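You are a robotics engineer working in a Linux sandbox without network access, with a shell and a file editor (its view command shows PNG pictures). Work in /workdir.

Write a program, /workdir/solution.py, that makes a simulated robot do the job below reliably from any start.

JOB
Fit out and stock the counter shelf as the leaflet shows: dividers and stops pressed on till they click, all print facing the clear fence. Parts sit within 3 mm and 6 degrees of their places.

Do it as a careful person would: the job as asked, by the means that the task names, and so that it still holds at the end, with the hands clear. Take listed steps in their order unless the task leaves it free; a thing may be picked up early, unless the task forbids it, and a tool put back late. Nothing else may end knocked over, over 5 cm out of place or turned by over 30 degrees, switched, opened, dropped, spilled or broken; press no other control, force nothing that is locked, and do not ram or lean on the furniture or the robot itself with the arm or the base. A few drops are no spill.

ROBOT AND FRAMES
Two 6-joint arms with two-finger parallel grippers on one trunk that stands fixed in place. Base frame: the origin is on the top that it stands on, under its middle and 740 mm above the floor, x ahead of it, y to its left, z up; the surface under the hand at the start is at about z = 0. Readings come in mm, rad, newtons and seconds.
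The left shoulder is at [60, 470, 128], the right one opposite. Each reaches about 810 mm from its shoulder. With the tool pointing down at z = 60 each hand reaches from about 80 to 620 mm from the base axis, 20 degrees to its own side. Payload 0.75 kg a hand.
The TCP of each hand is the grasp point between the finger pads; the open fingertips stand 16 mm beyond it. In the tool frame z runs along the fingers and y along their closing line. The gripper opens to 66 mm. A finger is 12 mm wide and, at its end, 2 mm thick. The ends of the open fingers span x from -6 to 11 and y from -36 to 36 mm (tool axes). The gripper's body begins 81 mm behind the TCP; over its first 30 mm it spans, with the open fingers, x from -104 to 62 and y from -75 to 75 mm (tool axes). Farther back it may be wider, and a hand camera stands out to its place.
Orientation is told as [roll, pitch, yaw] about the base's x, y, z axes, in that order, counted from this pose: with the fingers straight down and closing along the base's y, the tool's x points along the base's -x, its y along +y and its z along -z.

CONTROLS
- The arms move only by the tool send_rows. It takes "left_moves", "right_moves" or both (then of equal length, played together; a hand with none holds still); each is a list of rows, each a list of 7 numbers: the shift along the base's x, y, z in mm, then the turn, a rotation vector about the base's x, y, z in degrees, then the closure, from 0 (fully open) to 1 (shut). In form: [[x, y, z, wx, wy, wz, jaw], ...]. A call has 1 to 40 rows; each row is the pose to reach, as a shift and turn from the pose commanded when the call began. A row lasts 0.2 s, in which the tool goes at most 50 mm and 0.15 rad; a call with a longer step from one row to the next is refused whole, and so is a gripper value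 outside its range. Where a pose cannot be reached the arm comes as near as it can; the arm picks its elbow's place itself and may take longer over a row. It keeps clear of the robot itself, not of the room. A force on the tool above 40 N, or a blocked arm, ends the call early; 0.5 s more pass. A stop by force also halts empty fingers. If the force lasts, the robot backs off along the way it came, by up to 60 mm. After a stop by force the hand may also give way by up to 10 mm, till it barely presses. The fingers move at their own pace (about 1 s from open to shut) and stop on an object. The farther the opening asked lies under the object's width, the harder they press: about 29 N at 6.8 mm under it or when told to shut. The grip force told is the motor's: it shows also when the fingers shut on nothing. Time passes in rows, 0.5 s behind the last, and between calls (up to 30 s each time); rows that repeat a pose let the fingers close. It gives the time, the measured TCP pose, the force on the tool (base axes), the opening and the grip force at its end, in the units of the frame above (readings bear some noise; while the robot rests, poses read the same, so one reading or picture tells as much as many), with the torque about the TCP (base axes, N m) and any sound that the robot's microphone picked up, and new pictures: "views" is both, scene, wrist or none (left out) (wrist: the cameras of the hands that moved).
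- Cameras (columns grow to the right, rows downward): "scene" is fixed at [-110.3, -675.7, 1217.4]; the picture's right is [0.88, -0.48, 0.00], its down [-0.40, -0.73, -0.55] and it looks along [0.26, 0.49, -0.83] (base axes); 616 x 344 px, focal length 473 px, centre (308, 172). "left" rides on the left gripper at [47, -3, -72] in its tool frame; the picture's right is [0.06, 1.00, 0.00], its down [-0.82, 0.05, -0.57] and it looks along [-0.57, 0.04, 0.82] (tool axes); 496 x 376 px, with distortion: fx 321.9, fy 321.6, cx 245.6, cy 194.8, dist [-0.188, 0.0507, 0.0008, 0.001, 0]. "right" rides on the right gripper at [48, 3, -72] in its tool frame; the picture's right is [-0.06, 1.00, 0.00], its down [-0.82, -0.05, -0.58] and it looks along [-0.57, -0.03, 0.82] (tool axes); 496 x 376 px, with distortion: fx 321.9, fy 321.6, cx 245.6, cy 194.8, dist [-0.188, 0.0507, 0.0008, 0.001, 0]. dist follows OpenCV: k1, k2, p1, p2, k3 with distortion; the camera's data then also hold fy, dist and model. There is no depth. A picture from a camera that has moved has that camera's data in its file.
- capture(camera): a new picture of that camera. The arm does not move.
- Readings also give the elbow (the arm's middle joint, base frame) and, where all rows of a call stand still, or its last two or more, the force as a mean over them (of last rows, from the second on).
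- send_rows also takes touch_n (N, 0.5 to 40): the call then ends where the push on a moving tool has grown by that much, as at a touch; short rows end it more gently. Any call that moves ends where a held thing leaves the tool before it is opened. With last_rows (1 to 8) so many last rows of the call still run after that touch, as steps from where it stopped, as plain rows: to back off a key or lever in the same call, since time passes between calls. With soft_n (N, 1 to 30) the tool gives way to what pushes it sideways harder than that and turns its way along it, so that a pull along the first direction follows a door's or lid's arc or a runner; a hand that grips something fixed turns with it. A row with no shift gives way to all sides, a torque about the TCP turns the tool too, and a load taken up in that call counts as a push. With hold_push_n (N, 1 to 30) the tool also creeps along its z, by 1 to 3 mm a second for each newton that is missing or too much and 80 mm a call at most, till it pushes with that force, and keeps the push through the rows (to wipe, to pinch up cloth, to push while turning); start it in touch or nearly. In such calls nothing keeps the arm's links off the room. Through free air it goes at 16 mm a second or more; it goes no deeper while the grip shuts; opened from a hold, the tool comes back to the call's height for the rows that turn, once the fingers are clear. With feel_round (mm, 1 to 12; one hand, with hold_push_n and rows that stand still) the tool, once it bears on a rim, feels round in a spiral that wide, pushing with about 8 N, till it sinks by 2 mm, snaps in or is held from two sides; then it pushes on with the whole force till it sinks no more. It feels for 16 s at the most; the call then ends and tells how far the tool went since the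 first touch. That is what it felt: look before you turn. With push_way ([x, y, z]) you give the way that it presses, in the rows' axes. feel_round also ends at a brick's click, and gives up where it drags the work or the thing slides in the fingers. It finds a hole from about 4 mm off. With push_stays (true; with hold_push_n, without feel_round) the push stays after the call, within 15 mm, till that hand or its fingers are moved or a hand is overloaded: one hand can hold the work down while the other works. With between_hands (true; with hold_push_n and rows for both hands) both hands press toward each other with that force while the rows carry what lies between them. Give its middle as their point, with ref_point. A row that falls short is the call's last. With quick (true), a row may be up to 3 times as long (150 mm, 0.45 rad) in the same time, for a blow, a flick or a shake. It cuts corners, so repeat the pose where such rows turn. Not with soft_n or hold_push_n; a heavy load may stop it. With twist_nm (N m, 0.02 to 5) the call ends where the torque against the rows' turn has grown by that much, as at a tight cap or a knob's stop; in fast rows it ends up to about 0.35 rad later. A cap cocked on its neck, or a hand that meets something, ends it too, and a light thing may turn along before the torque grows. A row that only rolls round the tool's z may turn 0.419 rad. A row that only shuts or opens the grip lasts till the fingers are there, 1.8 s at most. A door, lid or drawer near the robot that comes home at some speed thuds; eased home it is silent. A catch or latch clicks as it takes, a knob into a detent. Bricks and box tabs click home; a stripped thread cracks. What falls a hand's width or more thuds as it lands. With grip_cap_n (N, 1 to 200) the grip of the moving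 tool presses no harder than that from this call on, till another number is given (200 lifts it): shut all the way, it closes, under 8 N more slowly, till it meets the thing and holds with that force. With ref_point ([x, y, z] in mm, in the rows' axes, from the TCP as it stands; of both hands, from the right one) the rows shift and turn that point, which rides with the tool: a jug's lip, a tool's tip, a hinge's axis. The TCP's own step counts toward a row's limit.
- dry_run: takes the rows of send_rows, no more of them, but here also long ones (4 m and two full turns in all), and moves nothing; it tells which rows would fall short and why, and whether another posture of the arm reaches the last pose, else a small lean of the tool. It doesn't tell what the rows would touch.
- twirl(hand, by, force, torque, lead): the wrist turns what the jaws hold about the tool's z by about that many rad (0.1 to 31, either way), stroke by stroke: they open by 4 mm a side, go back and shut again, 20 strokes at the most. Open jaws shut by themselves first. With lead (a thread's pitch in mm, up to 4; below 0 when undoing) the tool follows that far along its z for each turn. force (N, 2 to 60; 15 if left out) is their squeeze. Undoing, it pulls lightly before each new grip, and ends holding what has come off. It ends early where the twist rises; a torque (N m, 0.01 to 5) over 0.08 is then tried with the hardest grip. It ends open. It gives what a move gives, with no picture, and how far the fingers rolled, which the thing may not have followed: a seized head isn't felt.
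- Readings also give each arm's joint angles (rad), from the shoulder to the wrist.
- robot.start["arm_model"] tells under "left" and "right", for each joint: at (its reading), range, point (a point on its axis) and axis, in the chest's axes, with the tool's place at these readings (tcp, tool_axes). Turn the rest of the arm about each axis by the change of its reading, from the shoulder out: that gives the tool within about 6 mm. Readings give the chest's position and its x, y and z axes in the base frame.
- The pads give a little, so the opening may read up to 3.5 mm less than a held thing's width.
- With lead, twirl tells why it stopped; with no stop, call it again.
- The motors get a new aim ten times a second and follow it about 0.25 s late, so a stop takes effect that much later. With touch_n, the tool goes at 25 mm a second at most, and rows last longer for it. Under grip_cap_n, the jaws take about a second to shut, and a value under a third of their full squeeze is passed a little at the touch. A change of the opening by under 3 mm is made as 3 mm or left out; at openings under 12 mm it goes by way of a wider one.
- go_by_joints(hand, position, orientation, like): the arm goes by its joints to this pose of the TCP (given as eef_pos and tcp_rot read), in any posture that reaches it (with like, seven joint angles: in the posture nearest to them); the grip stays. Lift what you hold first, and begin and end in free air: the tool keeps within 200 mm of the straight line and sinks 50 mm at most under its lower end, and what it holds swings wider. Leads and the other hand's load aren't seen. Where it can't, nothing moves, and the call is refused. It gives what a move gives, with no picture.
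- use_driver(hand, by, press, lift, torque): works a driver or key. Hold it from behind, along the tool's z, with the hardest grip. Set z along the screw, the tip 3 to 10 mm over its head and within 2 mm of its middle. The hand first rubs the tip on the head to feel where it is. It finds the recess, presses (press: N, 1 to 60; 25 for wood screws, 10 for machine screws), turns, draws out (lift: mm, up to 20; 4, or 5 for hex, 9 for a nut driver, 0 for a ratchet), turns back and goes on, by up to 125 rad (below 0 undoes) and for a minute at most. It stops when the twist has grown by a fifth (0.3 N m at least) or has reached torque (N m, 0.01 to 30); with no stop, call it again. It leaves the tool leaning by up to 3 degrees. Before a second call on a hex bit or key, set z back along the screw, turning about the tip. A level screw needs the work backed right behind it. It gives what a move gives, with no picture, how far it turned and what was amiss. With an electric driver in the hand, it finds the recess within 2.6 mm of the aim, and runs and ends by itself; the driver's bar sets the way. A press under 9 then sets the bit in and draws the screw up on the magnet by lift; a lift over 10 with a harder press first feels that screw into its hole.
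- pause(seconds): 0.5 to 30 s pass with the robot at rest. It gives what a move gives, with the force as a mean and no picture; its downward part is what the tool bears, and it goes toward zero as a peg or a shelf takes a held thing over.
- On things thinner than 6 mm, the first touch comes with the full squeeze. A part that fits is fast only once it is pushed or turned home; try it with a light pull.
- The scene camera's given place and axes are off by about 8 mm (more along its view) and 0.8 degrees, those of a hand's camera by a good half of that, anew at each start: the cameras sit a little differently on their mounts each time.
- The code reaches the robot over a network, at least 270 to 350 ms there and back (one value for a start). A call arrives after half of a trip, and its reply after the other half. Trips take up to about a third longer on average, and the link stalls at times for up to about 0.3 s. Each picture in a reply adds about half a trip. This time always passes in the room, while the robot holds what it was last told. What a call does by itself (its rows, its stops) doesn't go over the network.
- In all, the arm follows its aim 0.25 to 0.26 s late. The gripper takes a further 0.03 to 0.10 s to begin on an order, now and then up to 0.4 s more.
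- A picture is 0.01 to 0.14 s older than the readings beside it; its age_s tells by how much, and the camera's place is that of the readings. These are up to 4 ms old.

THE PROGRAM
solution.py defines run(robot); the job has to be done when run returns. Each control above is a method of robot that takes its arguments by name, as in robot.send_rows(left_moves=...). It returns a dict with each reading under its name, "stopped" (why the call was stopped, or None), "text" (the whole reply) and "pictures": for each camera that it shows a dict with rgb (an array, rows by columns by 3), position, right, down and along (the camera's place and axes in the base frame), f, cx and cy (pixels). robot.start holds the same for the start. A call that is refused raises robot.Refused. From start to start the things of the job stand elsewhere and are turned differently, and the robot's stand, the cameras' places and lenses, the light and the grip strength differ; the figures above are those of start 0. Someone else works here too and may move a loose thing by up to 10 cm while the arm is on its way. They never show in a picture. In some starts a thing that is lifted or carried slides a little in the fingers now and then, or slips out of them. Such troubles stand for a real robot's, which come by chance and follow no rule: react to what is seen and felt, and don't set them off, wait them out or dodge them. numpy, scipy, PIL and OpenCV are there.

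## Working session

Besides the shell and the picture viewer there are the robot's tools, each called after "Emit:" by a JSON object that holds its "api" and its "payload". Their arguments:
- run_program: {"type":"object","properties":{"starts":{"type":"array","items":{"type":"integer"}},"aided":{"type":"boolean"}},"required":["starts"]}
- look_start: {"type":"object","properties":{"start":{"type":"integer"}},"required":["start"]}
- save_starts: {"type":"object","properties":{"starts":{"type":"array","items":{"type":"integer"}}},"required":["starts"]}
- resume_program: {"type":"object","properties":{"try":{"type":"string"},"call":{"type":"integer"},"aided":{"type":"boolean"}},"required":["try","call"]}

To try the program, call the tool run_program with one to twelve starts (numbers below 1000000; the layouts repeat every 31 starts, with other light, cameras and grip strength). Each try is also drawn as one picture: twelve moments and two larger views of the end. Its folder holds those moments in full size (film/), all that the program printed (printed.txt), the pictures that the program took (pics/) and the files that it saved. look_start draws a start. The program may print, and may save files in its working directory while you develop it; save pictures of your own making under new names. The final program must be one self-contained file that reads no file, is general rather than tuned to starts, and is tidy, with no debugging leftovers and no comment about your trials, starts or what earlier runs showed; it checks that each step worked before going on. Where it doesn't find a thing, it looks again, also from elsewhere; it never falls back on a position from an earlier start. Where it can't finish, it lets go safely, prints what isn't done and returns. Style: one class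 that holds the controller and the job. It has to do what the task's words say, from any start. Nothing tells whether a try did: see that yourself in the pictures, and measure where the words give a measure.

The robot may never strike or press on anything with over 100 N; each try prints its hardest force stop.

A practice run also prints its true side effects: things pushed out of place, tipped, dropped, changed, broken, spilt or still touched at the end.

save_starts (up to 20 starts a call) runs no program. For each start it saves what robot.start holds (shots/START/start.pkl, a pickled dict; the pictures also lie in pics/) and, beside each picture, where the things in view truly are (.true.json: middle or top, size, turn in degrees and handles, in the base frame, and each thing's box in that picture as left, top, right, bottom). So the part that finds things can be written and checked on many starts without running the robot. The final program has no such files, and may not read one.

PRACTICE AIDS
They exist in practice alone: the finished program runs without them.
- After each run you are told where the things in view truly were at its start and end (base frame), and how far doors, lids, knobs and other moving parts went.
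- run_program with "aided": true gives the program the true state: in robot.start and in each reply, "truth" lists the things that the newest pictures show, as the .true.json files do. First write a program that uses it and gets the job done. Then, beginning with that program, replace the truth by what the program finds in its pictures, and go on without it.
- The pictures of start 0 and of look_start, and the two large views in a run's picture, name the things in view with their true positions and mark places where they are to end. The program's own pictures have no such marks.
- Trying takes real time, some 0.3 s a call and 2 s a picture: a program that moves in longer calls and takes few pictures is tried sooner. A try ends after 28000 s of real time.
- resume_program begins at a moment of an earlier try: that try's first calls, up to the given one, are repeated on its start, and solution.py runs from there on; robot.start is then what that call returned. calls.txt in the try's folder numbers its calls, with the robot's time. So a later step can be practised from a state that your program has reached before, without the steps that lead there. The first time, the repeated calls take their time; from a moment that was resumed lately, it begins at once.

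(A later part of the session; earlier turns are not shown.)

```bash
cd /workdir && cat src/d_paths.py src/d_plan.py
```

```text
# ---------------------------------------------------------------- paths

TRUNK = [solid(np.eye(4), (-250, -36, 0), (24, 36, 800)),
         *[solid(about('z', degrees), (-r, -.42 * r, 0), (r, .42 * r, top))
           for r, top in ((51, 48), (38, 115)) for degrees in (0, 45, 90, 135)]]
UNSEEN_TABLE = [solid(np.eye(4), (-100, -900, 0), (900, 900, 150)), solid(np.eye(4), (480, -900, 0), (900, 900, 265))]
SIGHT = 20.0
FLOOR = 88.0


def tool_pose(position, yaw, pitch=0.0):
    return shift(*position) @ about('z', yaw) @ about('y', pitch) @ DOWN


def looking_pose(hand, target, distance, azimuth, elevation):
    """The tool's pose that shows the target in the free part of the hand's picture."""
    T = tool_pose(target, azimuth, elevation + SIGHT - 90)
    return T @ shift(*(-hand.camera[:3, 3] - distance * about('y', -SIGHT)[:3, 2]))


def spaced(arm, waypoints, pace):
    """Joint angles along the waypoints, about pace mm apart."""
    dense = [waypoints[0]]
    for a, b in zip(waypoints, waypoints[1:]):
        dense += list(np.linspace(a, b, 2 + int(np.abs(b - a).max() / .1))[1:])
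    poses = [forward(arm, q)[0] for q in dense]
    steps = [difference(b, a) for a, b in zip(poses, poses[1:])]
    lengths = np.cumsum([0] + [max(norm(d[:3]), 330 * norm(d[3:]), 1e-6) for d in steps])
    marks = np.linspace(0, lengths[-1], 2 + int(lengths[-1] / pace))[1:]
    return np.array([np.interp(marks, lengths, joint) for joint in np.array(dense).T]).T


def rows_to(arm, start, aims, jaw):
    """The rows that lead from one set of joint angles to each of the others."""
    steps = [difference(forward(arm, aim)[0], forward(arm, start)[0]) for aim in aims]
    return [[*map(float, np.r_[step[:3], np.degrees(step[3:])]), jaw] for step in steps]


def nearest_joints(arm, T, q, slack):
    """Joint angles near q that bring the tool to T or, at the end of its reach, within the slack of it; else None."""
    exact = solve_joints(arm, T, q)
    if exact is not None:
        return exact
    near = least_squares(lambda x: difference(T, forward(arm, x)[0]) * POSE_WEIGHTS, np.clip(q, *arm.limits.T),
                         bounds=arm.limits.T, max_nfev=20)
    return near.x if norm(near.fun) < slack else None


def straight_line(arm, q, goal):
    """Joint angles that lead the tool straight to the goal, or None."""
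    start = forward(arm, q)[0]
    way, line = difference(goal, start), []
    for part in np.linspace(0, 1, 2 + int(max(norm(way[:3]), 200 * norm(way[3:])) / 15))[1:]:
        q = nearest_joints(arm, moved(start, way * part), q, 5)
        if q is None:
            return None
        line.append(q)
    return line


def hand_solids(hand):
    """The gripper and what it holds, in the tool's frame."""
    held = solids_of(hand.held.kind, hand.held.pose) if hand.held else []
    return np.array([*gripper_solids(hand.opening), *held])


def link_solid(a, b, radius):
    way = (b - a) / norm(b - a)
    side = np.cross(way, (0, 0, 1) if abs(way[2]) < .9 else (1, 0, 0))
    side /= norm(side)
    return solid(pose(np.c_[way, side, np.cross(way, side)], a), (-radius,) * 3, (norm(b - a) + radius, radius, radius))


def arm_solids(arm, q, opening):
    T, _, points = forward(arm, q)
    corners = [points[1] * (1, 1, 0), *points[1:5]]
    return [*T @ gripper_solids(opening), *[link_solid(a, b, 42) for a, b in zip(corners, corners[1:])]]


def arm_room(arm, carried, q, solids):
    """The tool's pose, and how far the forearm and what it carries are from the solids and from the table."""
    T, _, joints = forward(arm, q)
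    moving = np.array([*T @ carried, link_solid(joints[2], joints[4], 36)])
    return Record(pose=T, gap=clearance(moving, solids), height=lowest(moving))


def raised(arm, q, height, pull):
    """The posture with the wrist that much higher and nearer its shoulder, or None."""
    T, _, joints = forward(arm, q)
    out = (joints[4] - joints[1]) * (1, 1, 0)
    return solve_joints(arm, shift(*(UP * height - pull * out / norm(out))) @ T, q)


def grow_route(arm, outs, ins, free):
    """Lengthens the ways out of the start and out of the goal by random steps till two of them join; or None."""
    trees, fold = (outs, ins), max(TIGHT_FOLD, outs[0][0][2], ins[0][0][2])
    for count in range(1600):
        near, far = trees[count % 2], trees[1 - count % 2]
        way = near[int(len(near) * CHANCE.random() ** .5)]
        q = np.clip(way[-1] + CHANCE.normal(size=6) * CHANCE.choice([.05, .12, .3]), *arm.limits.T)
        if q[2] <= fold and abs(q[3]) < 1.5 and free(way[-1], q):
            near.append([*way, q])
            if free(q, far[-1][-1]):
                route = [*outs[-1], *ins[-1][::-1]]
                for k in range(len(route) - 2, 0, -1):
                    if free(route[k - 1], route[k + 1]):
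                        del route[k]
                return route[1:]
    return None


def find_route(arm, carried, start, goal, solids, floor, margin=30.0):
    """Waypoints in joint angles from start to goal that keep the margin and the floor, as far as the two ends allow."""
    solids = np.array(solids)
    ends = [arm_room(arm, carried, q, solids) for q in (start, goal)]

    def free(a, b):
        for q in spaced(arm, [a, b], 20):
            room, gap, height = arm_room(arm, carried, q, solids), margin, floor
            for end in ends:
                way = difference(room.pose, end.pose)
                gap = min(gap, min(end.gap, .75 * end.gap) - 1.5 + .1 * norm(way[:3]))
                height = min(height, end.height - 3 + 2 * max(0, norm(way[:2]) + 100 * norm(way[3:]) - 15))
            if room.gap < gap or room.height < height:
                return False
        return True

    def exits(q):
        lifted = [raised(arm, q, height, pull) for height, pull in
                  ((50, 0), (100, 0), (60, 40), (150, 0), (130, 70), (200, 130), (120, 170), (0, 110), (260, 220))]
        backed = solve_joints(arm, forward(arm, q)[0] @ shift(z=-90), q)
        return [q] + [end for end in (*lifted[:2], backed, *lifted[2:]) if end is not None and free(q, end)]

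    if free(start, goal):
        return [goal]
    outs, ins = exits(start), exits(goal)
    pairs = sorted(itertools.product(enumerate(outs), enumerate(ins)), key=lambda pair: pair[0][0] + pair[1][0])
    for (_, a), (_, b) in pairs:
        if free(a, b):
            return [a, b, goal]
    for (_, a), (_, b) in pairs[::3]:
        folded = [np.r_[q[0], -.45, 1.6, 0, 1.9, q[5]] for q in (a, b)]
        if free(a, folded[0]) and free(*folded) and free(folded[1], b):
            return [a, *folded, b, goal]
    return grow_route(arm, [[start, q] for q in outs], [[goal, q] for q in ins], free)


# ---------------------------------------------------------------- calibration

def corrected_arm(hand, errors):
    """The arm up to the true fingers, given the errors of its six joints and of its camera's mount."""
    mount = hand.camera @ from_twist(errors[6:]) @ inverse(hand.camera)
    return Record(**{**vars(hand.model), 'zero': hand.model.zero - errors[:6],
                     'tool': hand.model.tool @ mount})


ERROR_SPREAD = np.array([.03, .015, .015, .05, .05, .05, 4, 4, 6, .006, .006, .006])
SIGHTING_SPREAD = np.array([.6, .6, .6, .002, .002, .002])


def make_sighting(view, fit):
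    """The shelf as the camera sees it, and the weights for a misfit, taken in the shelf's frame."""
    camera = inverse(fit.pose) @ view.pose
    R = camera[:3, :3]
    carry = np.block([[R, np.cross(camera[:3, 3], R.T).T], [np.zeros((3, 3)), R]]) * SIGHTING_SPREAD
    covariance = np.linalg.inv(fit.information) + carry @ carry.T
    return Record(hand=view.hand, q=view.q, shelf=inverse(camera), weights=np.linalg.inv(np.linalg.cholesky(covariance)))


def fit_errors(hands, sightings, shelf):
    """The errors of each arm and the shelf's pose that explain the sightings, and each one's misfit."""
    def misfits(x):
        arms = {hand.name: corrected_arm(hand, errors * ERROR_SPREAD) for hand, errors in zip(hands, x[3:].reshape(-1, 12))}
        T = on_table(*x[:3])
        return np.array([s.weights @ twist_in(T, forward(arms[s.hand.name], s.q)[0] @ s.hand.camera @ s.shelf, T)
                         for s in sightings])

    def residuals(x):
        rows = misfits(x)
        squares = (rows ** 2).sum(1, keepdims=True) / 30 + 1e-9
        return np.r_[(rows * np.sqrt(np.log1p(squares) / squares)).ravel(), x[3:]]

    x = np.concatenate([[*shelf[:2, 3], heading(shelf)], *[hand.errors / ERROR_SPREAD for hand in hands]])
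    x = least_squares(lambda x: np.r_[misfits(x).ravel(), x[3:]], x, loss='soft_l1', f_scale=3, max_nfev=15).x
    x = least_squares(residuals, x, max_nfev=15).x
    return x[3:].reshape(-1, 12) * ERROR_SPREAD, on_table(*x[:3]), np.linalg.norm(misfits(x), axis=1)


# ---------------------------------------------------------------- grasps

# Where each part belongs, in the shelf's frame and in the leaflet's order.
PLACES = {
    'stop': [shift(x, STUD_Y, DECK) for x in STUDS],
    'divider': [shift(x, RAIL_Y, DECK) @ about('z', 90) for x in RAILS],
    'fence': [shift(0, FENCE_Y, DECK)],
    **{kind: [shift(x, PACK_Y, DECK)] for kind, x in zip(PACK_SIZES, STUDS)},
    'header': [shift(0, HEADER_Y, DECK)],
}
RACKED = {'fence': shift(0, -HOLDER_SLOTS, HOLDER_FLOOR), 'header': shift(0, HOLDER_SLOTS, HOLDER_FLOOR)}
STEPS = [('stop',), ('divider',), ('fence',), tuple(PACK_SIZES), ('header',)]

# The grip (N) for the packs: two hands together must not crush one.
GRIPS = {'green': 25, 'blue': 15, 'red': 25}

# For a part that stands: the fingertips' height on it and their places along it, the tool's greatest lean,
# the play on each side as they come down, and the heights over its seat at which it arrives and enters its place.
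HOLDS = {
    'stop': Record(height=22, along=(0,), lean=30, play=9, hover=40, entry=8),
    'divider': Record(height=35, along=(0, 38), lean=45, play=9, hover=40, entry=8),
    'fence': Record(height=23.5, along=(0, 30, 55, 65, 75, 85, 95, 105), lean=40, play=6, hover=65, entry=10),
    'header': Record(height=112, along=(0, 20, 40, 60), lean=35, play=10, hover=45, entry=20),
    'green': Record(height=47, along=(0, 12, 25), lean=60, play=10.5, hover=70, entry=11),
    'blue': Record(height=68, along=(0, 8), lean=60, play=10.5, hover=70, entry=11),
    'red': Record(height=54, along=(0, 10, 18), lean=60, play=10.5, hover=70, entry=11),
}
RISE = 40.0
RELEASE = 10.0
DETOUR = 8.0
HARD = 24.0
DOUBT = 5.0
PATIENCE = 12
SHELF_LEEWAY = 45.0
SPARE_TRAVEL = np.array([.008, .05, .03, .05, .04, .1])
MEETING_TRAVEL = np.array([.1, .1, .1, .1, .1, .35])


def make_grasp(tips, lean, width, play, cost, rest=np.eye(4)):
    """A grasp on a part in this rest. The fingertips lie at the pose tips over the table and close along its y."""
    tips = inverse(rest) @ tips
    return Record(pose=tips @ about('y', lean) @ DOWN @ shift(*-TIP), tips=tips[:3, 3], width=width, rest=rest,
                  opening=min(width + 2 * play, FULL_OPENING), cost=cost + (lean / 15) ** 2, square=True)


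def by_cost(options):
    return sorted(options, key=lambda option: option.cost)


def standing_grasps(kind):
    hold, (a, b, _) = HOLDS[kind], SHAPES[kind].high
    places, leans = {side * x for x in hold.along for side in (1, -1)}, range(-hold.lean, hold.lean + 1, 5)
    ways = [(yaw, 2 * b if kind in PACK_SIZES else 3.5) for yaw in (0, 180)]
    grasps = [make_grasp(about('z', yaw) @ shift(x, 0, hold.height), lean, width, hold.play, (3 * x / a) ** 2)
              for (yaw, width), x, lean in itertools.product(ways, places, leans)]
    return by_cost(grasp for grasp in grasps if clearance(grasp.pose @ GRIPPER_BODY, SHAPES[kind].solids) > 8)


def pinches(rest, points, yaw, width, heights, slants=(0,), most=40):
    """Grasps with the fingertips low at these points of a thing in this rest, which close across the yaw."""
    return by_cost(make_grasp(shift(*apply(rest, point)[:2], height + 5.5 * np.sin(np.radians(abs(lean))))
                              @ about('z', yaw) @ about('x', slant) @ way, lean, width, 9,
                              ((slant - slants[0]) / 5) ** 2 + height - heights[0] + abs(point[0]) / 40, rest)
                   for point, height, slant, way, lean
                   in itertools.product(points, heights, slants, EITHER_WAY, range(-most, most + 1, 5)))


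def fallen_grasps(kind):
    """For each way in which a part can lie and yet be taken up: its grasps."""
    if kind not in PACK_SIZES:
        rest = lying(kind)
        return {'stop': [pinches(rest, [(0, 0, 7)], 90, 32, (3.5, 8), (0, 5, -5, 10, -10))],
                'divider': [pinches(rest, [(x, 4, 5.4) for x in (0, 32, -32)], 0, 10.8, (9.5,), (7, 0), 30)],
                'fence': [pinches(rest, [(x, 0, 17) for x in (0, 40, -40, 80, -80)], 0, 34, (.5,), most=20)],
                'header': []}[kind]
    (a, b, c), middle = PACK_SIZES[kind], [SHAPES[kind].middle]
    ways = [('y', 90, 0, b, a), ('y', -90, 0, b, a), ('x', 180, 0, b, c), ('x', 90, 90, a, b), ('x', -90, 90, a, b)]
    return [pinches(lying(kind, axis, degrees), middle, yaw, width, (top - 24, top - 16), (0, 8, -8))
            for axis, degrees, yaw, width, top in ways if width < FULL_OPENING - 10]


STANDING_GRASPS = {kind: standing_grasps(kind) for kind in HOLDS}
ALL_GRASPS = {kind: [STANDING_GRASPS[kind], *fallen_grasps(kind)] for kind in HOLDS}
ALL_GRASPS['shelf'] = [pinches(np.eye(4), [(x, RAIL_Y, 0) for x in RAILS], 90, 5.5, (DECK + 3,), most=25)]


def stands(T):
    return T[2, 2] > .7


def grasps_at(kind, T):
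    """The grasps for a thing that stands or lies about like this."""
    return next((grasps for grasps in ALL_GRASPS[kind] if grasps[0].rest[2, :3] @ T[2, :3] > .7), [])


def skewed_grasps(kind, T):
    """Grasps that are turned about the upright against the part's faces: good enough to move it."""
    grasps = []
    for grasp, skew in itertools.product(grasps_at(kind, T), (10, -10, 20, -20, 30, -30)):
        skewed = twisted(shift(*grasp.tips), np.r_[NOWHERE, T[2, :3] * np.radians(skew)], grasp.pose)
        opening = min(grasp.opening + abs(skew), FULL_OPENING)
        if clearance(skewed @ gripper_solids(opening), SHAPES[kind].solids) > 2:
            grasps.append(Record(**{**vars(grasp), 'pose': skewed, 'opening': opening, 'square': False,
                                    'cost': grasp.cost + (skew / 7) ** 2}))
    return by_cost(grasps)


def fit_to_insert(kind, grasp):
    """A part that has to click is pushed home only by a grasp over its middle."""
    return grasp.square and stands(grasp.rest) and (kind not in CLICKING or abs(grasp.tips[0]) < 10)


def held_grasp(grasp, in_hand):
    """The grasp as it has turned out, given the part's pose in the hand."""
    return Record(**{**vars(grasp), 'pose': inverse(in_hand), 'tips': apply(inverse(in_hand), TIP), 'cost': 0.0})


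def drawn_up(T, height):
    """The tool's pose, raised as steeply as the faces between its fingers allow."""
    return shift(*height * unit(UP - T[2, 1] * T[:3, 1])) @ T


def has_travel(arm, q, spare):
    """Whether each joint can still turn this far either way."""
    return (np.minimum(q - arm.limits[:, 0], arm.limits[:, 1] - q) >= spare).all()


def reaching_joints(arm, T, opening, solids, rise=RISE, room=2.5):
    """The joint angles at this pose if the tool can come straight down to it from that much higher, else None."""
    q = natural_joints(arm, T)
    if q is None or not has_travel(arm, q, SPARE_TRAVEL):
        return None
    lifts, fingers = np.array([drawn_up(T, z) for z in (0, rise / 2, rise)])[:, None], finger_solids(opening)
    body = arm_room(arm, GRIPPER_BODY, q, solids)
    free = (body.gap > 2 * room and body.height > 15 and clearance(lifts @ GRIPPER_BODY, solids) > 2 * room
            and lowest(T @ fingers) > -2.5 and clearance(lifts @ fingers, solids) > room)
    return q if free and solve_joints(arm, drawn_up(T, rise), q) is not None else None


def cramped(arm, q):
    """Whether the gripper comes so near the robot's body that the robot may refuse the posture."""
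    return q[2] > TIGHT_FOLD or clearance(forward(arm, q)[0] @ gripper_solids(FULL_OPENING), TRUNK) < 20


def strain(q):
    """The cost of working near the end of the shoulder's swing."""
    return max(0, (q[0] - WIDEST_SWING + .045) / .01) ** 2


def pinched(in_hand, grasp):
    """The part's pose in the hand once the shut fingers have squared and centred it."""
    way = in_hand[:3, :3] @ np.round(grasp.pose[:3, 1])
    tips = apply(in_hand, grasp.tips)
    return rigid(shift(tips[0], 0, tips[2]) @ pose(turn(np.cross(way, (0, 1, 0)))) @ shift(*-tips) @ in_hand)


def can_share(giver, taker):
    """Whether both grippers find room on the part."""
    if clearance(giver.grasp.pose @ GRIPPER_BODY, taker.grasp.pose @ GRIPPER_BODY) < 20:
        return False
    coming = [taker.grasp.pose @ shift(z=-back) @ gripper_solids(taker.grasp.opening) for back in (0, RISE)]
    return clearance(coming, giver.grasp.pose @ gripper_solids(giver.grasp.width + RELEASE)) > 5


def meeting_poses(kind, giver, taker, solids):
    """Poses in the air at which a part can pass from one hold (hand and grasp) to the other."""
    holds = (giver, taker)
    tips = (giver.grasp.tips + taker.grasp.tips) / 2
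    wrists = [apply(hold.grasp.pose, (0, 0, -200)) - tips for hold in holds]
    across = unit(wrists[0] - wrists[1]) * SIDE[giver.hand.name]
    ahead = unit(np.cross(across, wrists[0] + wrists[1]))
    upright = inverse(pose(np.c_[ahead, across, np.cross(ahead, across)], tips))
    for (x, y, z), yaw, pitch in MEETINGS:
        T = shift(x, y, z) @ about('z', yaw) @ about('y', pitch) @ upright
        if lowest(solids_of(kind, T)) < FLOOR + 12 or clearance(solids_of(kind, T), solids) < 40:
            continue
        postures = [natural_joints(hold.hand.arm, T @ hold.grasp.pose) for hold in holds]
        if all(q is not None and abs(q[3]) < 1.35 and has_travel(hold.hand.arm, q, MEETING_TRAVEL)
               and solve_joints(hold.hand.arm, T @ hold.grasp.pose @ shift(z=-2 * RISE), q) is not None
               and (room := arm_room(hold.hand.arm, gripper_solids(hold.grasp.opening), q, solids)).gap > 40
               and room.height > FLOOR for hold, q in zip(holds, postures)):
            yield T


MEETINGS = [((x, y, z), yaw, pitch) for z in (140, 190, 240, 290) for yaw in (0, 25, -25) for pitch in (0, -20)
            for x in (300, 370, 230) for y in (0, 60, -60)]


# ---------------------------------------------------------------- where to look from

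SURVEY = [(240, -30, 0), (450, -8, 0), (450, 22, 0), (240, 25, 0), (320, -15, -150), (330, 40, -70), (450, 48, 0),
          (460, 66, -70), (460, 72, 0), (430, 72, 85), (320, 50, 150), (240, 72, 35), (260, 62, 0)]
SECOND_SURVEY = [(340, -40, 50), (440, 5, 60), (340, 10, 0), (440, 35, -50), (440, 40, 130), (340, 55, 20),
                 (450, 70, 150), (340, 72, -110), (220, 45, 100), (220, 0, -90)]
SHELF_VIEWS = [(0, 42, 400), (35, 55, 330), (70, 65, 300), (130, 75, 290), (0, 70, 290), (-30, 50, 330),
               (-70, 60, 320), (-130, 75, 290)]
OUTLOOKS = list(itertools.product(range(0, 360, 20), ((70, 240), (50, 230), (32, 230), (60, 320), (40, 310), (25, 320),
                                                      (50, 420), (32, 420))))
ROUGH_VIEW = np.array([12, 12, 10, .045, .045, .05])
TRUE_VIEW = np.array([2.5, 2.5, 2.5, .008, .008, .008])
IN_HAND = np.array([4, .4, 4, .012, .08, .012])
IN_OTHER_HAND = np.array([5, 5, 5, .05, .05, .05])
PANEL_IN_HAND = np.array([10, .6, 5, .02, .12, .012])
PANEL_EDGE_ON = np.array([1, 5, 1, .05, .01, .05])
ON_TABLE = np.array([7, 7, 2, .01, .01, .08])
ON_SHELF = np.array([2.5, 2.5, 1.5, .01, .01, .04])
NEAR_GUESS = np.array([3, 3, 3, .03, .03, .03])
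LEAST_SCORE = .4
FINE = np.array([.5, .5, 1.5, .012, .012, .006])
FAIR = np.array([1.5, 1.5, 1.5, .03, .03, .025])
STANDING = np.array([.7, .7, 1.7, .03, .03, .015])
FREE = (50, 50, 50, .3, .3, .3)
WIDE = (24, 12, 6, 3, 2)


def spread_at(kind, T):
    """How far a thing at this pose may be from it: one that isn't flat on the table may also slant otherwise."""
    flat = max(abs(rest[2, :3] @ T[2, :3]) for rest in RESTS[kind]) > .9993 and lowest(solids_of(kind, T)) < 6
    return ON_TABLE if flat else ASKEW


def spun(kind, T, axis, degrees):
    """A box's pose after a turn about one of its own axes, with its bottom as high as before."""
    after = T @ shift(*SHAPES[kind].middle) @ about(axis, degrees) @ shift(*-SHAPES[kind].middle)
    return shift(z=lowest(solids_of(kind, T)) - lowest(solids_of(kind, after))) @ after


def nearest_alike(kind, T, before):
    """Of the poses at which a thing looks as at T, the one that can be grasped and is turned least from before."""
    poses = [T, *[spun(kind, T, axis, 180) for axis in 'xyz' if kind in (*PACK_SIZES, *PANELS)]]
    return max(poses, key=lambda each: np.trace(each[:3, :3].T @ before[:3, :3])
               + 5 * (kind in PLACES and bool(grasps_at(kind, each))))


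def look_alikes(kind, T):
    """The poses, a quarter turn from T, at which a pack has nearly the same outline."""
    sizes = PACK_SIZES.get(kind, ())
    return [spun(kind, T, axis, 90) for k, axis in enumerate('xyz') if sizes and abs(sizes[k - 1] - sizes[k - 2]) < 8]


def tipped(kind, seat, end, inset):
    """A panel's seat, tipped so that the corner at this end (1 or -1; 0 for none) is lowest and inset in its slot."""
    half = SHAPES[kind].high[0]
    return seat @ shift(end * (half - inset)) @ pose(turn((0, 4 * end / half, 0))) @ shift(-end * half)


def make_way(thing, cost=np.inf, first=None, last=None, spot=None):
    """How a thing is moved: from the first hold to the last, which may be the other hand's, or to a spot."""
    return Record(thing=thing, cost=cost, first=first, last=last, spot=spot)


def cheapest(options):
    return min(options, key=lambda option: option.cost, default=make_way(None))


def make_thing(kind, base=None, T=np.eye(4)):
    """A thing whose pose is given on its base: a hand, another thing, or None for the table."""
    return Record(kind=kind, base=base, pose=T, lost=base is None, print_known=kind not in PRINTED, home=False,
                  trail=[], searches=0)
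```

```bash
cd /workdir && cat src/e_control.py
```

```text
# ---------------------------------------------------------------- the controller and the job

class ShelfFitter:
    def __init__(self, robot):
        self.robot, self.hands, self.clicked, self.popped, self.unslid = robot, [], False, False, []
        for name in HANDS:
            model = make_arm(robot.start['arm_model'][name], np.array(robot.start['chest position']))
            self.hands.append(Record(name=name, model=model, arm=model, errors=np.zeros(12), jaw=0.0,
                                     lead=np.zeros(6), held=None, grasp=None))
        self.read(robot.start)
        for hand in self.hands:
            hand.aim, hand.sight = hand.q.copy(), make_view(robot.start['pictures'][hand.name])
            hand.camera = inverse(self.pose_of(hand)) @ hand.sight.pose
        self.body = TRUNK + [solid(shift(*hand.model.points[1][:2]), (-a, -a, 0), (a, a, top))
                             for hand in self.hands for a, top in ((72, 12), (48, 165))]
        self.fixtures, self.views = self.body + UNSEEN_TABLE, []
        self.permitted, self.attempt, self.setbacks = {}, None, []
        self.shelf, self.holder = make_thing('shelf'), make_thing('holder')
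        self.things = [self.shelf, self.holder,
                       *[make_thing(kind, self.holder, T) for kind, T in RACKED.items()],
                       *[make_thing(kind) for kind in (*PACK_SIZES, *CLICKING) for _ in PLACES[kind]]]

    # ------------------------------------------------------------ where things are

    def other(self, hand):
        return self.hands[hand is self.hands[0]]

    def pose_of(self, item):
        """The pose of a hand's tool or of a thing."""
        if item is None:
            return np.eye(4)
        return forward(item.arm, item.q)[0] if hasattr(item, 'arm') else self.pose_of(item.base) @ item.pose

    def put(self, thing, T, base):
        thing.base, thing.pose = base, rigid(inverse(self.pose_of(base)) @ T)

    def lose(self, thing):
        self.put(thing, self.pose_of(thing), None)
        thing.lost, thing.home, thing.searches, thing.trail = True, False, 0, [thing.pose, *thing.trail[:1]]

    def shape_of(self, thing):
        """The thing's shape with all that it carries."""
        shape = SHAPES[thing.kind]
        for part in self.things:
            if part.base is thing:
                shape = joined(shape, SHAPES[part.kind], part.pose)
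        return shape

    def solids(self, *but):
        """The fixtures and all things whose place is known, but for these and what they carry."""
        unknown = [*but, *[thing for thing in self.things if thing.lost]]
        return self.fixtures + [box for thing in self.things
                                if not any(item is thing or item is thing.base for item in unknown)
                                for box in solids_of(thing.kind, self.pose_of(thing))]

    def solids_of_arm(self, hand):
        return arm_solids(hand.arm, hand.q, hand.opening)

    def floor(self):
        """The height that a travelling hand keeps: above all things whose place is unknown."""
        return max([FLOOR] + [self.shape_of(thing).high[2] + 12 for thing in self.things if thing.lost])

    # ------------------------------------------------------------ moving

    def read(self, reply):
        self.reply = reply
        self.clicked |= 'snap' in str(reply.get('heard'))
        self.popped |= 'pop' in str(reply.get('heard'))
        for hand in self.hands:
            R = Rotation.from_euler('xyz', reply[f'{hand.name}_tcp_rot']).as_matrix()
            q = np.array(reply[f'{hand.name}_joint angles'])[JOINTS]
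            T, J, _ = forward(hand.model, q)
            error = difference(pose(R, reply[f'{hand.name}_eef_pos']) @ DOWN, T) * POSE_WEIGHTS
            J = J * POSE_WEIGHTS[:, None]
            hand.q = q + np.linalg.solve(J.T @ J + 25 * np.eye(6), J.T @ error)
            hand.opening = reply[f'{hand.name}_opening']
            hand.force = np.array(reply[f'{hand.name}_contact_force'])

    def send(self, hand, aims, **options):
        """Commands these joint angles in turn. False if the arm was stopped."""
        aims = [np.r_[min(aim[0], WIDEST_SWING + .003), aim[1:]] for aim in aims]
        aims = [q for a, b in zip([hand.aim, *aims], aims) for q in spaced(hand.model, [a, b], 46)]
        for first in range(0, len(aims), 40):
            rows = rows_to(hand.model, hand.aim, aims[first:first + 40], hand.jaw)
            self.read(self.robot.send_rows(**{f'{hand.name}_moves': rows}, **options))
            hand.aim = aims[first + len(rows) - 1]
            if self.reply['stopped'] or ('out of reach' in self.reply['text'] and np.abs(hand.aim - hand.q).max() > .1):
                hand.aim = hand.q.copy()
                return False
        return True

    def permits(self, hand, q):
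        """Whether the robot lets the arm come down into this posture, with a little to spare."""
        way = [raised(hand.arm, q, height, pull) for height, pull in ((60, -30), (30, 3), (14, 3), (-3, 3))]
        if any(waypoint is None for waypoint in way):
            return False
        key = hand.name, *q.round(2)
        if key not in self.permitted:
            rows = rows_to(hand.model, hand.aim, [*spaced(hand.model, [hand.q, way[0]], 90), *way[1:]], hand.jaw)
            short = self.robot.dry_run(**{f'{hand.name}_moves': rows})['text'].split('(')[0]
            self.permitted[key] = not any(f' {len(rows) - back}' in short for back in range(3))
        return self.permitted[key]

    def follow(self, hand, waypoints, pace=40.0, **options):
        """Leads the joints along the waypoints, pace mm a row, with each aim ahead by the joint's dead band."""
        start, lead, aims = hand.q, hand.lead, []
        hand.aim, path = start + lead, spaced(hand.model, [start, *waypoints], pace)
        for before, q in zip([start, *path], path):
            lead = np.clip(lead + 8 * (q - before), -DEAD_BAND, DEAD_BAND)
            aims.append(q + lead)
        done = self.send(hand, aims + aims[-1:], **options)
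        slack = np.clip(hand.aim - hand.q, -.8 * DEAD_BAND, .8 * DEAD_BAND)
        stuck = (np.abs(hand.q - start) < .002) & (np.abs(path - start).max() < .3)
        hand.lead = np.where(stuck, slack, lead) if done else np.zeros(6)
        return done

    def glide(self, hand, goal, pace=12.0, **options):
        """Takes the tool to the goal in a straight line."""
        line = straight_line(hand.arm, hand.q, goal)
        return line is not None and self.follow(hand, line, pace, **options)

    def settle(self, hand, goal, point=TIP, within=FINE):
        """Trims the joints till the point, given in the tool's frame, lies at its goal. The wrist does most."""
        for _ in range(8):
            error = difference(goal @ shift(*point), self.pose_of(hand) @ shift(*point)) / within
            if np.abs(error).max() < 1:
                return True
            J = jacobian_at(hand.arm, hand.q, point) / np.array(within)[:, None]
            step = np.linalg.solve(J.T @ J + np.diag(1 / TRIM ** 2), J.T @ error)
            against = (step * hand.lead < 0) & (np.abs(step) < .35 * DEAD_BAND)
            step = np.linalg.solve(J.T @ J + np.diag(1 / TRIM ** 2 + 1e9 * against), J.T @ error)
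            if not self.follow(hand, [hand.q + step], 12) or norm(hand.force) > 14:
                return False
        return False

    def relax(self, hand):
        """Ends the push of a hand that bears on something."""
        self.send(hand, [hand.q + hand.lead])

    def set_opening(self, hand, opening, **options):
        if abs(hand.jaw - (1 - opening / FULL_OPENING)) > .005:
            hand.jaw = float(1 - opening / FULL_OPENING)
            self.send(hand, [hand.aim] * 2, **options)

    def travel(self, hand, goal):
        """Takes the hand round all obstacles to the goal, a pose or joint angles."""
        q = goal if goal.ndim == 1 else natural_joints(hand.arm, goal)
        solids = self.solids(hand) + self.solids_of_arm(self.other(hand))
        route = None if q is None else find_route(hand.arm, hand_solids(hand), hand.q, q, solids, self.floor())
        return route is not None and self.follow(hand, route)

    def park(self, hand):
        T = tool_pose((330, SIDE[hand.name] * 520, 330), 0)
        return norm(self.pose_of(hand)[:3, 3] - T[:3, 3]) < 40 or self.travel(hand, T)

    # ------------------------------------------------------------ looking

    def capture(self, hand):
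        view = make_view(self.robot.capture(camera=hand.name)['pictures'][hand.name])
        view.hand, view.q, view.others = hand, hand.q.copy(), self.solids_of_arm(self.other(hand))
        view.pose = self.pose_of(hand) @ hand.camera
        view.covered = finger_cover(view, self.pose_of(hand), hand.opening)
        return view

    def find_fingers(self, hand):
        """Measures where the open fingers stand before the hand's camera."""
        view, T = self.capture(hand), self.pose_of(hand)
        hand.sight.covered, view.covered = view.covered, np.zeros_like(view.covered)
        fit = best_fit([view], finger_edges(hand.opening), T, T, (6, 6, 8, .006, .006, .006), 12, WIDE)
        if fit.score > .7:
            hand.camera = inverse(fit.pose) @ T @ hand.camera
            hand.arm = corrected_arm(hand, hand.errors)
        return fit.score > .7

    def look_from(self, hand, poses):
        """A view from the first of these tool poses that the hand gets to, or None."""
        for T in poses:
            if self.travel(hand, T):
                return self.capture(hand)
        return None

    def look_at(self, target, worth):
        """A view of the target by an empty hand, from where a picture would have the greatest worth; or None."""
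        options = []
        for hand in self.hands:
            if hand.held is None:
                busy = self.solids_of_arm(self.other(hand)) if self.other(hand).held else []
                solids, gripper = np.array(self.solids() + busy), gripper_solids(FULL_OPENING)
                for azimuth, (elevation, distance) in OUTLOOKS:
                    q = natural_joints(hand.arm, looking_pose(hand, target, distance, azimuth, elevation))
                    room = None if q is None else arm_room(hand.arm, gripper, q, solids)
                    if room and room.gap > 35 and room.height > self.floor() - 10:
                        view = Record(**{**vars(hand.sight), 'pose': room.pose @ hand.camera, 'others': busy})
                        options.append((worth(view), hand, q))
        for value, hand, q in sorted(options, key=lambda option: -option[0])[:8]:
            if self.other(hand).held is None:
                self.park(self.other(hand))
            if value > 0 and self.travel(hand, q):
                self.set_opening(hand, FULL_OPENING)
                return self.capture(hand)
        return None

    def refit(self, views, thing, spread, tries=8):
        """Corrects the thing's pose by the views. False if they don't show it near there."""
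        T, shape = self.pose_of(thing), self.shape_of(thing)
        held = any(thing.base is hand for hand in self.hands)
        frame = self.pose_of(thing.base) @ shift(*TIP) if held else shift(*apply(T, SHAPES[thing.kind].middle))
        guesses = [T] if thing.print_known else [T, *look_alikes(thing.kind, T)]
        fit = max((best_fit(views, shape, guess, frame, spread, tries, WIDE, self.solids(thing)) for guess in guesses),
                  key=lambda fit: fit.score)
        seen = fit.score > LEAST_SCORE and fit.count > 15
        if seen:
            self.put(thing, fit.pose, thing.base)
        return seen

    def register(self, view, thing):
        """Corrects the view's pose by a thing. False if it doesn't show the thing."""
        T = self.pose_of(thing)
        fit = best_fit([view], self.shape_of(thing), T, view.pose, 1.5 * TRUE_VIEW, 6, WIDE, self.solids(thing))
        seen = fit.score > LEAST_SCORE and fit.count > (100 if thing is self.shelf else 40)
        if seen:
            view.pose = T @ inverse(fit.pose) @ view.pose
        return seen

    def sweep(self, hand, stations):
        """Views of the table from stations given as radius and azimuth about the shoulder, and the hand's roll."""
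        views, side = [], SIDE[hand.name]
        for radius, azimuth, roll in stations:
            place = apply(on_table(*hand.model.points[1][:2], -side * azimuth), (radius, 0, 305))
            views.append(self.look_from(hand, [tool_pose(place, -side * (azimuth + roll))]))
        self.park(hand)
        return [view for view in views if view]

    # ------------------------------------------------------------ taking stock

    def survey(self):
        """Calibrates the hands and looks over the table."""
        for hand in self.hands:
            self.park(hand)
        for hand in self.hands:
            for yaw in (0, -60, 60):
                if self.travel(hand, tool_pose((300, SIDE[hand.name] * 400, 320), yaw * SIDE[hand.name])):
                    if self.find_fingers(hand):
                        break
            views = self.sweep(hand, SURVEY)
            hand.table = table_tint(views)
            self.views += views
        if not self.calibrate():
            self.survey_again()
            require(self.calibrate(), 'the shelf was not found')
        self.fixtures = self.body + find_leaflets(self.views)
        self.find_lost(self.views)
        if any(thing.lost for thing in self.things):
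            self.survey_again()
            self.find_lost(self.views)

    def survey_again(self):
        for hand in self.hands:
            self.park(self.other(hand))
            self.views += self.sweep(hand, SECOND_SURVEY)

    def calibrate(self):
        """Finds the shelf and, from how the cameras see it, the errors of both arms."""
        shape, trials = SHAPES['shelf'], []
        for _, place in likely_places('shelf', self.views, 1):
            for view, way in itertools.product(best_views(self.views, shape, place, [], 3), EITHER_WAY):
                trials.append((best_fit([view], shape, place @ way, view.pose, ROUGH_VIEW, 10, WIDE).score, place @ way))
        if not trials or max(score for score, _ in trials) < .55:
            return False
        shelf = max(trials, key=lambda trial: trial[0])[1]
        for hand in self.hands:
            middle = shelf[:3, 3] + UP * DECK
            x, y, _ = middle - hand.model.points[1]
            for azimuth, elevation, distance in SHELF_VIEWS:
                azimuth = np.degrees(np.arctan2(y, x)) - SIDE[hand.name] * azimuth
                view = self.look_from(hand, [looking_pose(hand, middle, distance + more, azimuth, elevation - more / 8)
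                                             for more in (0, 60, 130, 200)])
                self.views += [view] if view else []
            self.park(hand)
        sightings = {}
        for count, tries, spread in ((3, 12, ROUGH_VIEW), (6, 5, ROUGH_VIEW / 3), (14, 1, ROUGH_VIEW / 6)):
            for hand in self.hands:
                for view in best_views([v for v in self.views if v.hand is hand], shape, shelf, [], count):
                    if id(view) not in sightings:
                        fit = best_fit([view], shape, shelf, view.pose, spread, tries, WIDE[2 * (tries == 1):])
                        fit = fit_shape([view], shape, fit.pose, fit.pose, FREE, (3, 2))
                        if fit.score > .55 and fit.count > 300:
                            sightings[id(view)] = make_sighting(view, fit)
            if not sightings:
                return False
            errors, shelf, _ = fit_errors(self.hands, list(sightings.values()), shelf)
            for hand, own in zip(self.hands, errors):
                hand.errors, hand.arm = own, corrected_arm(hand, own)
            for view in self.views:
                view.pose = forward(view.hand.arm, view.q)[0] @ view.hand.camera
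        self.shelf.pose, self.shelf.lost = shelf, False
        return all(sum(s.hand is hand for s in sightings.values()) >= 3 for hand in self.hands)

    def accept(self, thing, T):
        """Gives a lost thing this pose if a close look bears that out."""
        thing.pose, thing.lost, thing.print_known = T, False, thing.kind not in PRINTED
        thing.lost = not self.inspect(thing)
        return not thing.lost

    def find_lost(self, views):
        """Places the lost things where the views suggest them on the table."""
        for kind in SEARCHES:
            alike = [thing for thing in self.things if thing.kind == kind]
            lost = [thing for thing in alike if thing.lost]
            for fit in search(kind, self.shape_of(lost[0]), views, 2 * len(alike) + 1, self.solids()) if lost else []:
                taken = kind in PLACES and clearance(solids_of(kind, fit.pose), self.solids()) < -4
                if lost and fit.score > .25 and not taken and self.accept(lost[-1], fit.pose):
                    lost.pop()

    def view_of(self, thing, earlier=()):
        """A close view of the thing, from elsewhere than the earlier ones; or None."""
        T, shape, blockers = self.pose_of(thing), self.shape_of(thing), self.solids(thing)
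        return self.look_at(apply(T, shape.middle), lambda view: view_worth(view, shape, T, blockers) * apart(view, earlier))

    def inspect(self, thing):
        """Takes a close look at the thing. False if it isn't there."""
        view = self.view_of(thing)
        return view is not None and self.refit([view], thing, spread_at(thing.kind, self.pose_of(thing)))

    def views_round(self, spot):
        """Three views from above that together show most of what lies round the spot."""
        (cells, odds), views = cells_round(spot, 36), []
        cells, shown, solids = cells + 15 * UP, np.zeros(len(cells)), self.solids()

        def showing(view):
            return in_sight(view, cells) & ~hidden(view.pose[:3, 3], cells, solids + view.others)

        def worth(view):
            steep = -view.pose[2, 2] / norm(view.pose[:3, 3] - spot) ** .5
            return showing(view) @ (odds * .6 ** shown) * apart(view, views) * steep

        while len(views) < 3 and (view := self.look_at(spot, worth)):
            self.shelf.lost or self.register(view, self.shelf)
            views.append(view)
            shown += showing(view)
        return views

    def search_again(self, thing):
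        """Looks for a lost thing: round where it was last, then farther along and off its way, and all over the table."""
        thing.searches += 1
        if not thing.trail or thing.searches % 4 == 3:
            for hand in self.hands:
                self.park(hand)
            return self.find_lost([view for hand in self.hands if hand.held is None
                                   for view in self.sweep(hand, SURVEY + SECOND_SURVEY)])
        last, first = [apply(T, SHAPES[thing.kind].middle) * (1, 1, 0) for T in (thing.trail[0], thing.trail[-1])]
        back = min(1, 30 / (1 + norm(first - last))) if thing.searches == 1 else CHANCE.random()
        spot = last + back * (first - last) + CHANCE.normal(size=3) * (40, 40, 0) * (thing.searches - 1) ** .5
        views = self.views_round(spot)
        known = [(SHAPES[other.kind], self.pose_of(other), self.solids(other)) for other in self.things
                 if not other.lost and not getattr(other.base, 'lost', False)]
        fits = hunt(thing.kind, self.shape_of(thing), views, spot, known, self.solids()) if views else []
        return any(fit.score > .5 and self.accept(thing, nearest_alike(thing.kind, fit.pose, thing.trail[0]))
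                   for fit in fits[:2])

    def read_print(self, thing):
        """Looks at the thing's faces till it is sure of its front and its top, and turns its pose to suit."""
        kind, T, blockers, views = thing.kind, self.pose_of(thing), self.solids(thing), []

        def worth(view):
            way = view.pose[:3, 3] - apply(T, SHAPES[kind].middle)
            shown = len(face_points(view, kind, T, np.sign(way @ T[:3, 1]), blockers))
            return shown * abs(way @ T[:3, 1]) * apart(view, views) / norm(way) ** 1.5

        for least_front, least_upright in ((.4, .1), (.4, .1), (.3, .05), (.1, 0)):
            views.append(self.look_at(apply(T, SHAPES[kind].high * (0, 0, .6)), worth))
            require(views[-1], f'the faces of the {kind} cannot be seen')
            self.expect(views[-1], thing)
            T = self.pose_of(thing)
            front = print_evidence(views, kind, T, blockers)
            upright = upright_evidence(views, kind, T, blockers) if kind in PACK_SIZES else 1
            if abs(front) > least_front and abs(upright) >= least_upright:
                self.put(thing, spun(kind, spun(kind, T, 'z', 180 * (front < 0)), 'y', 180 * (upright < -.05)), thing.base)
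                thing.print_known = True
                return
        raise RuntimeError(f'the print on the {kind} cannot be made out')

    def expect(self, view, thing):
        """Corrects the pose of a thing that stands on the table, or of what it stands in; else that is lost."""
        whole = thing.base if thing.base is self.holder or thing.home else thing
        if not self.refit([view], whole, spread_at(whole.kind, self.pose_of(whole))):
            self.lose(whole)
        require(not whole.lost, f'the {whole.kind} is not where it was')
```

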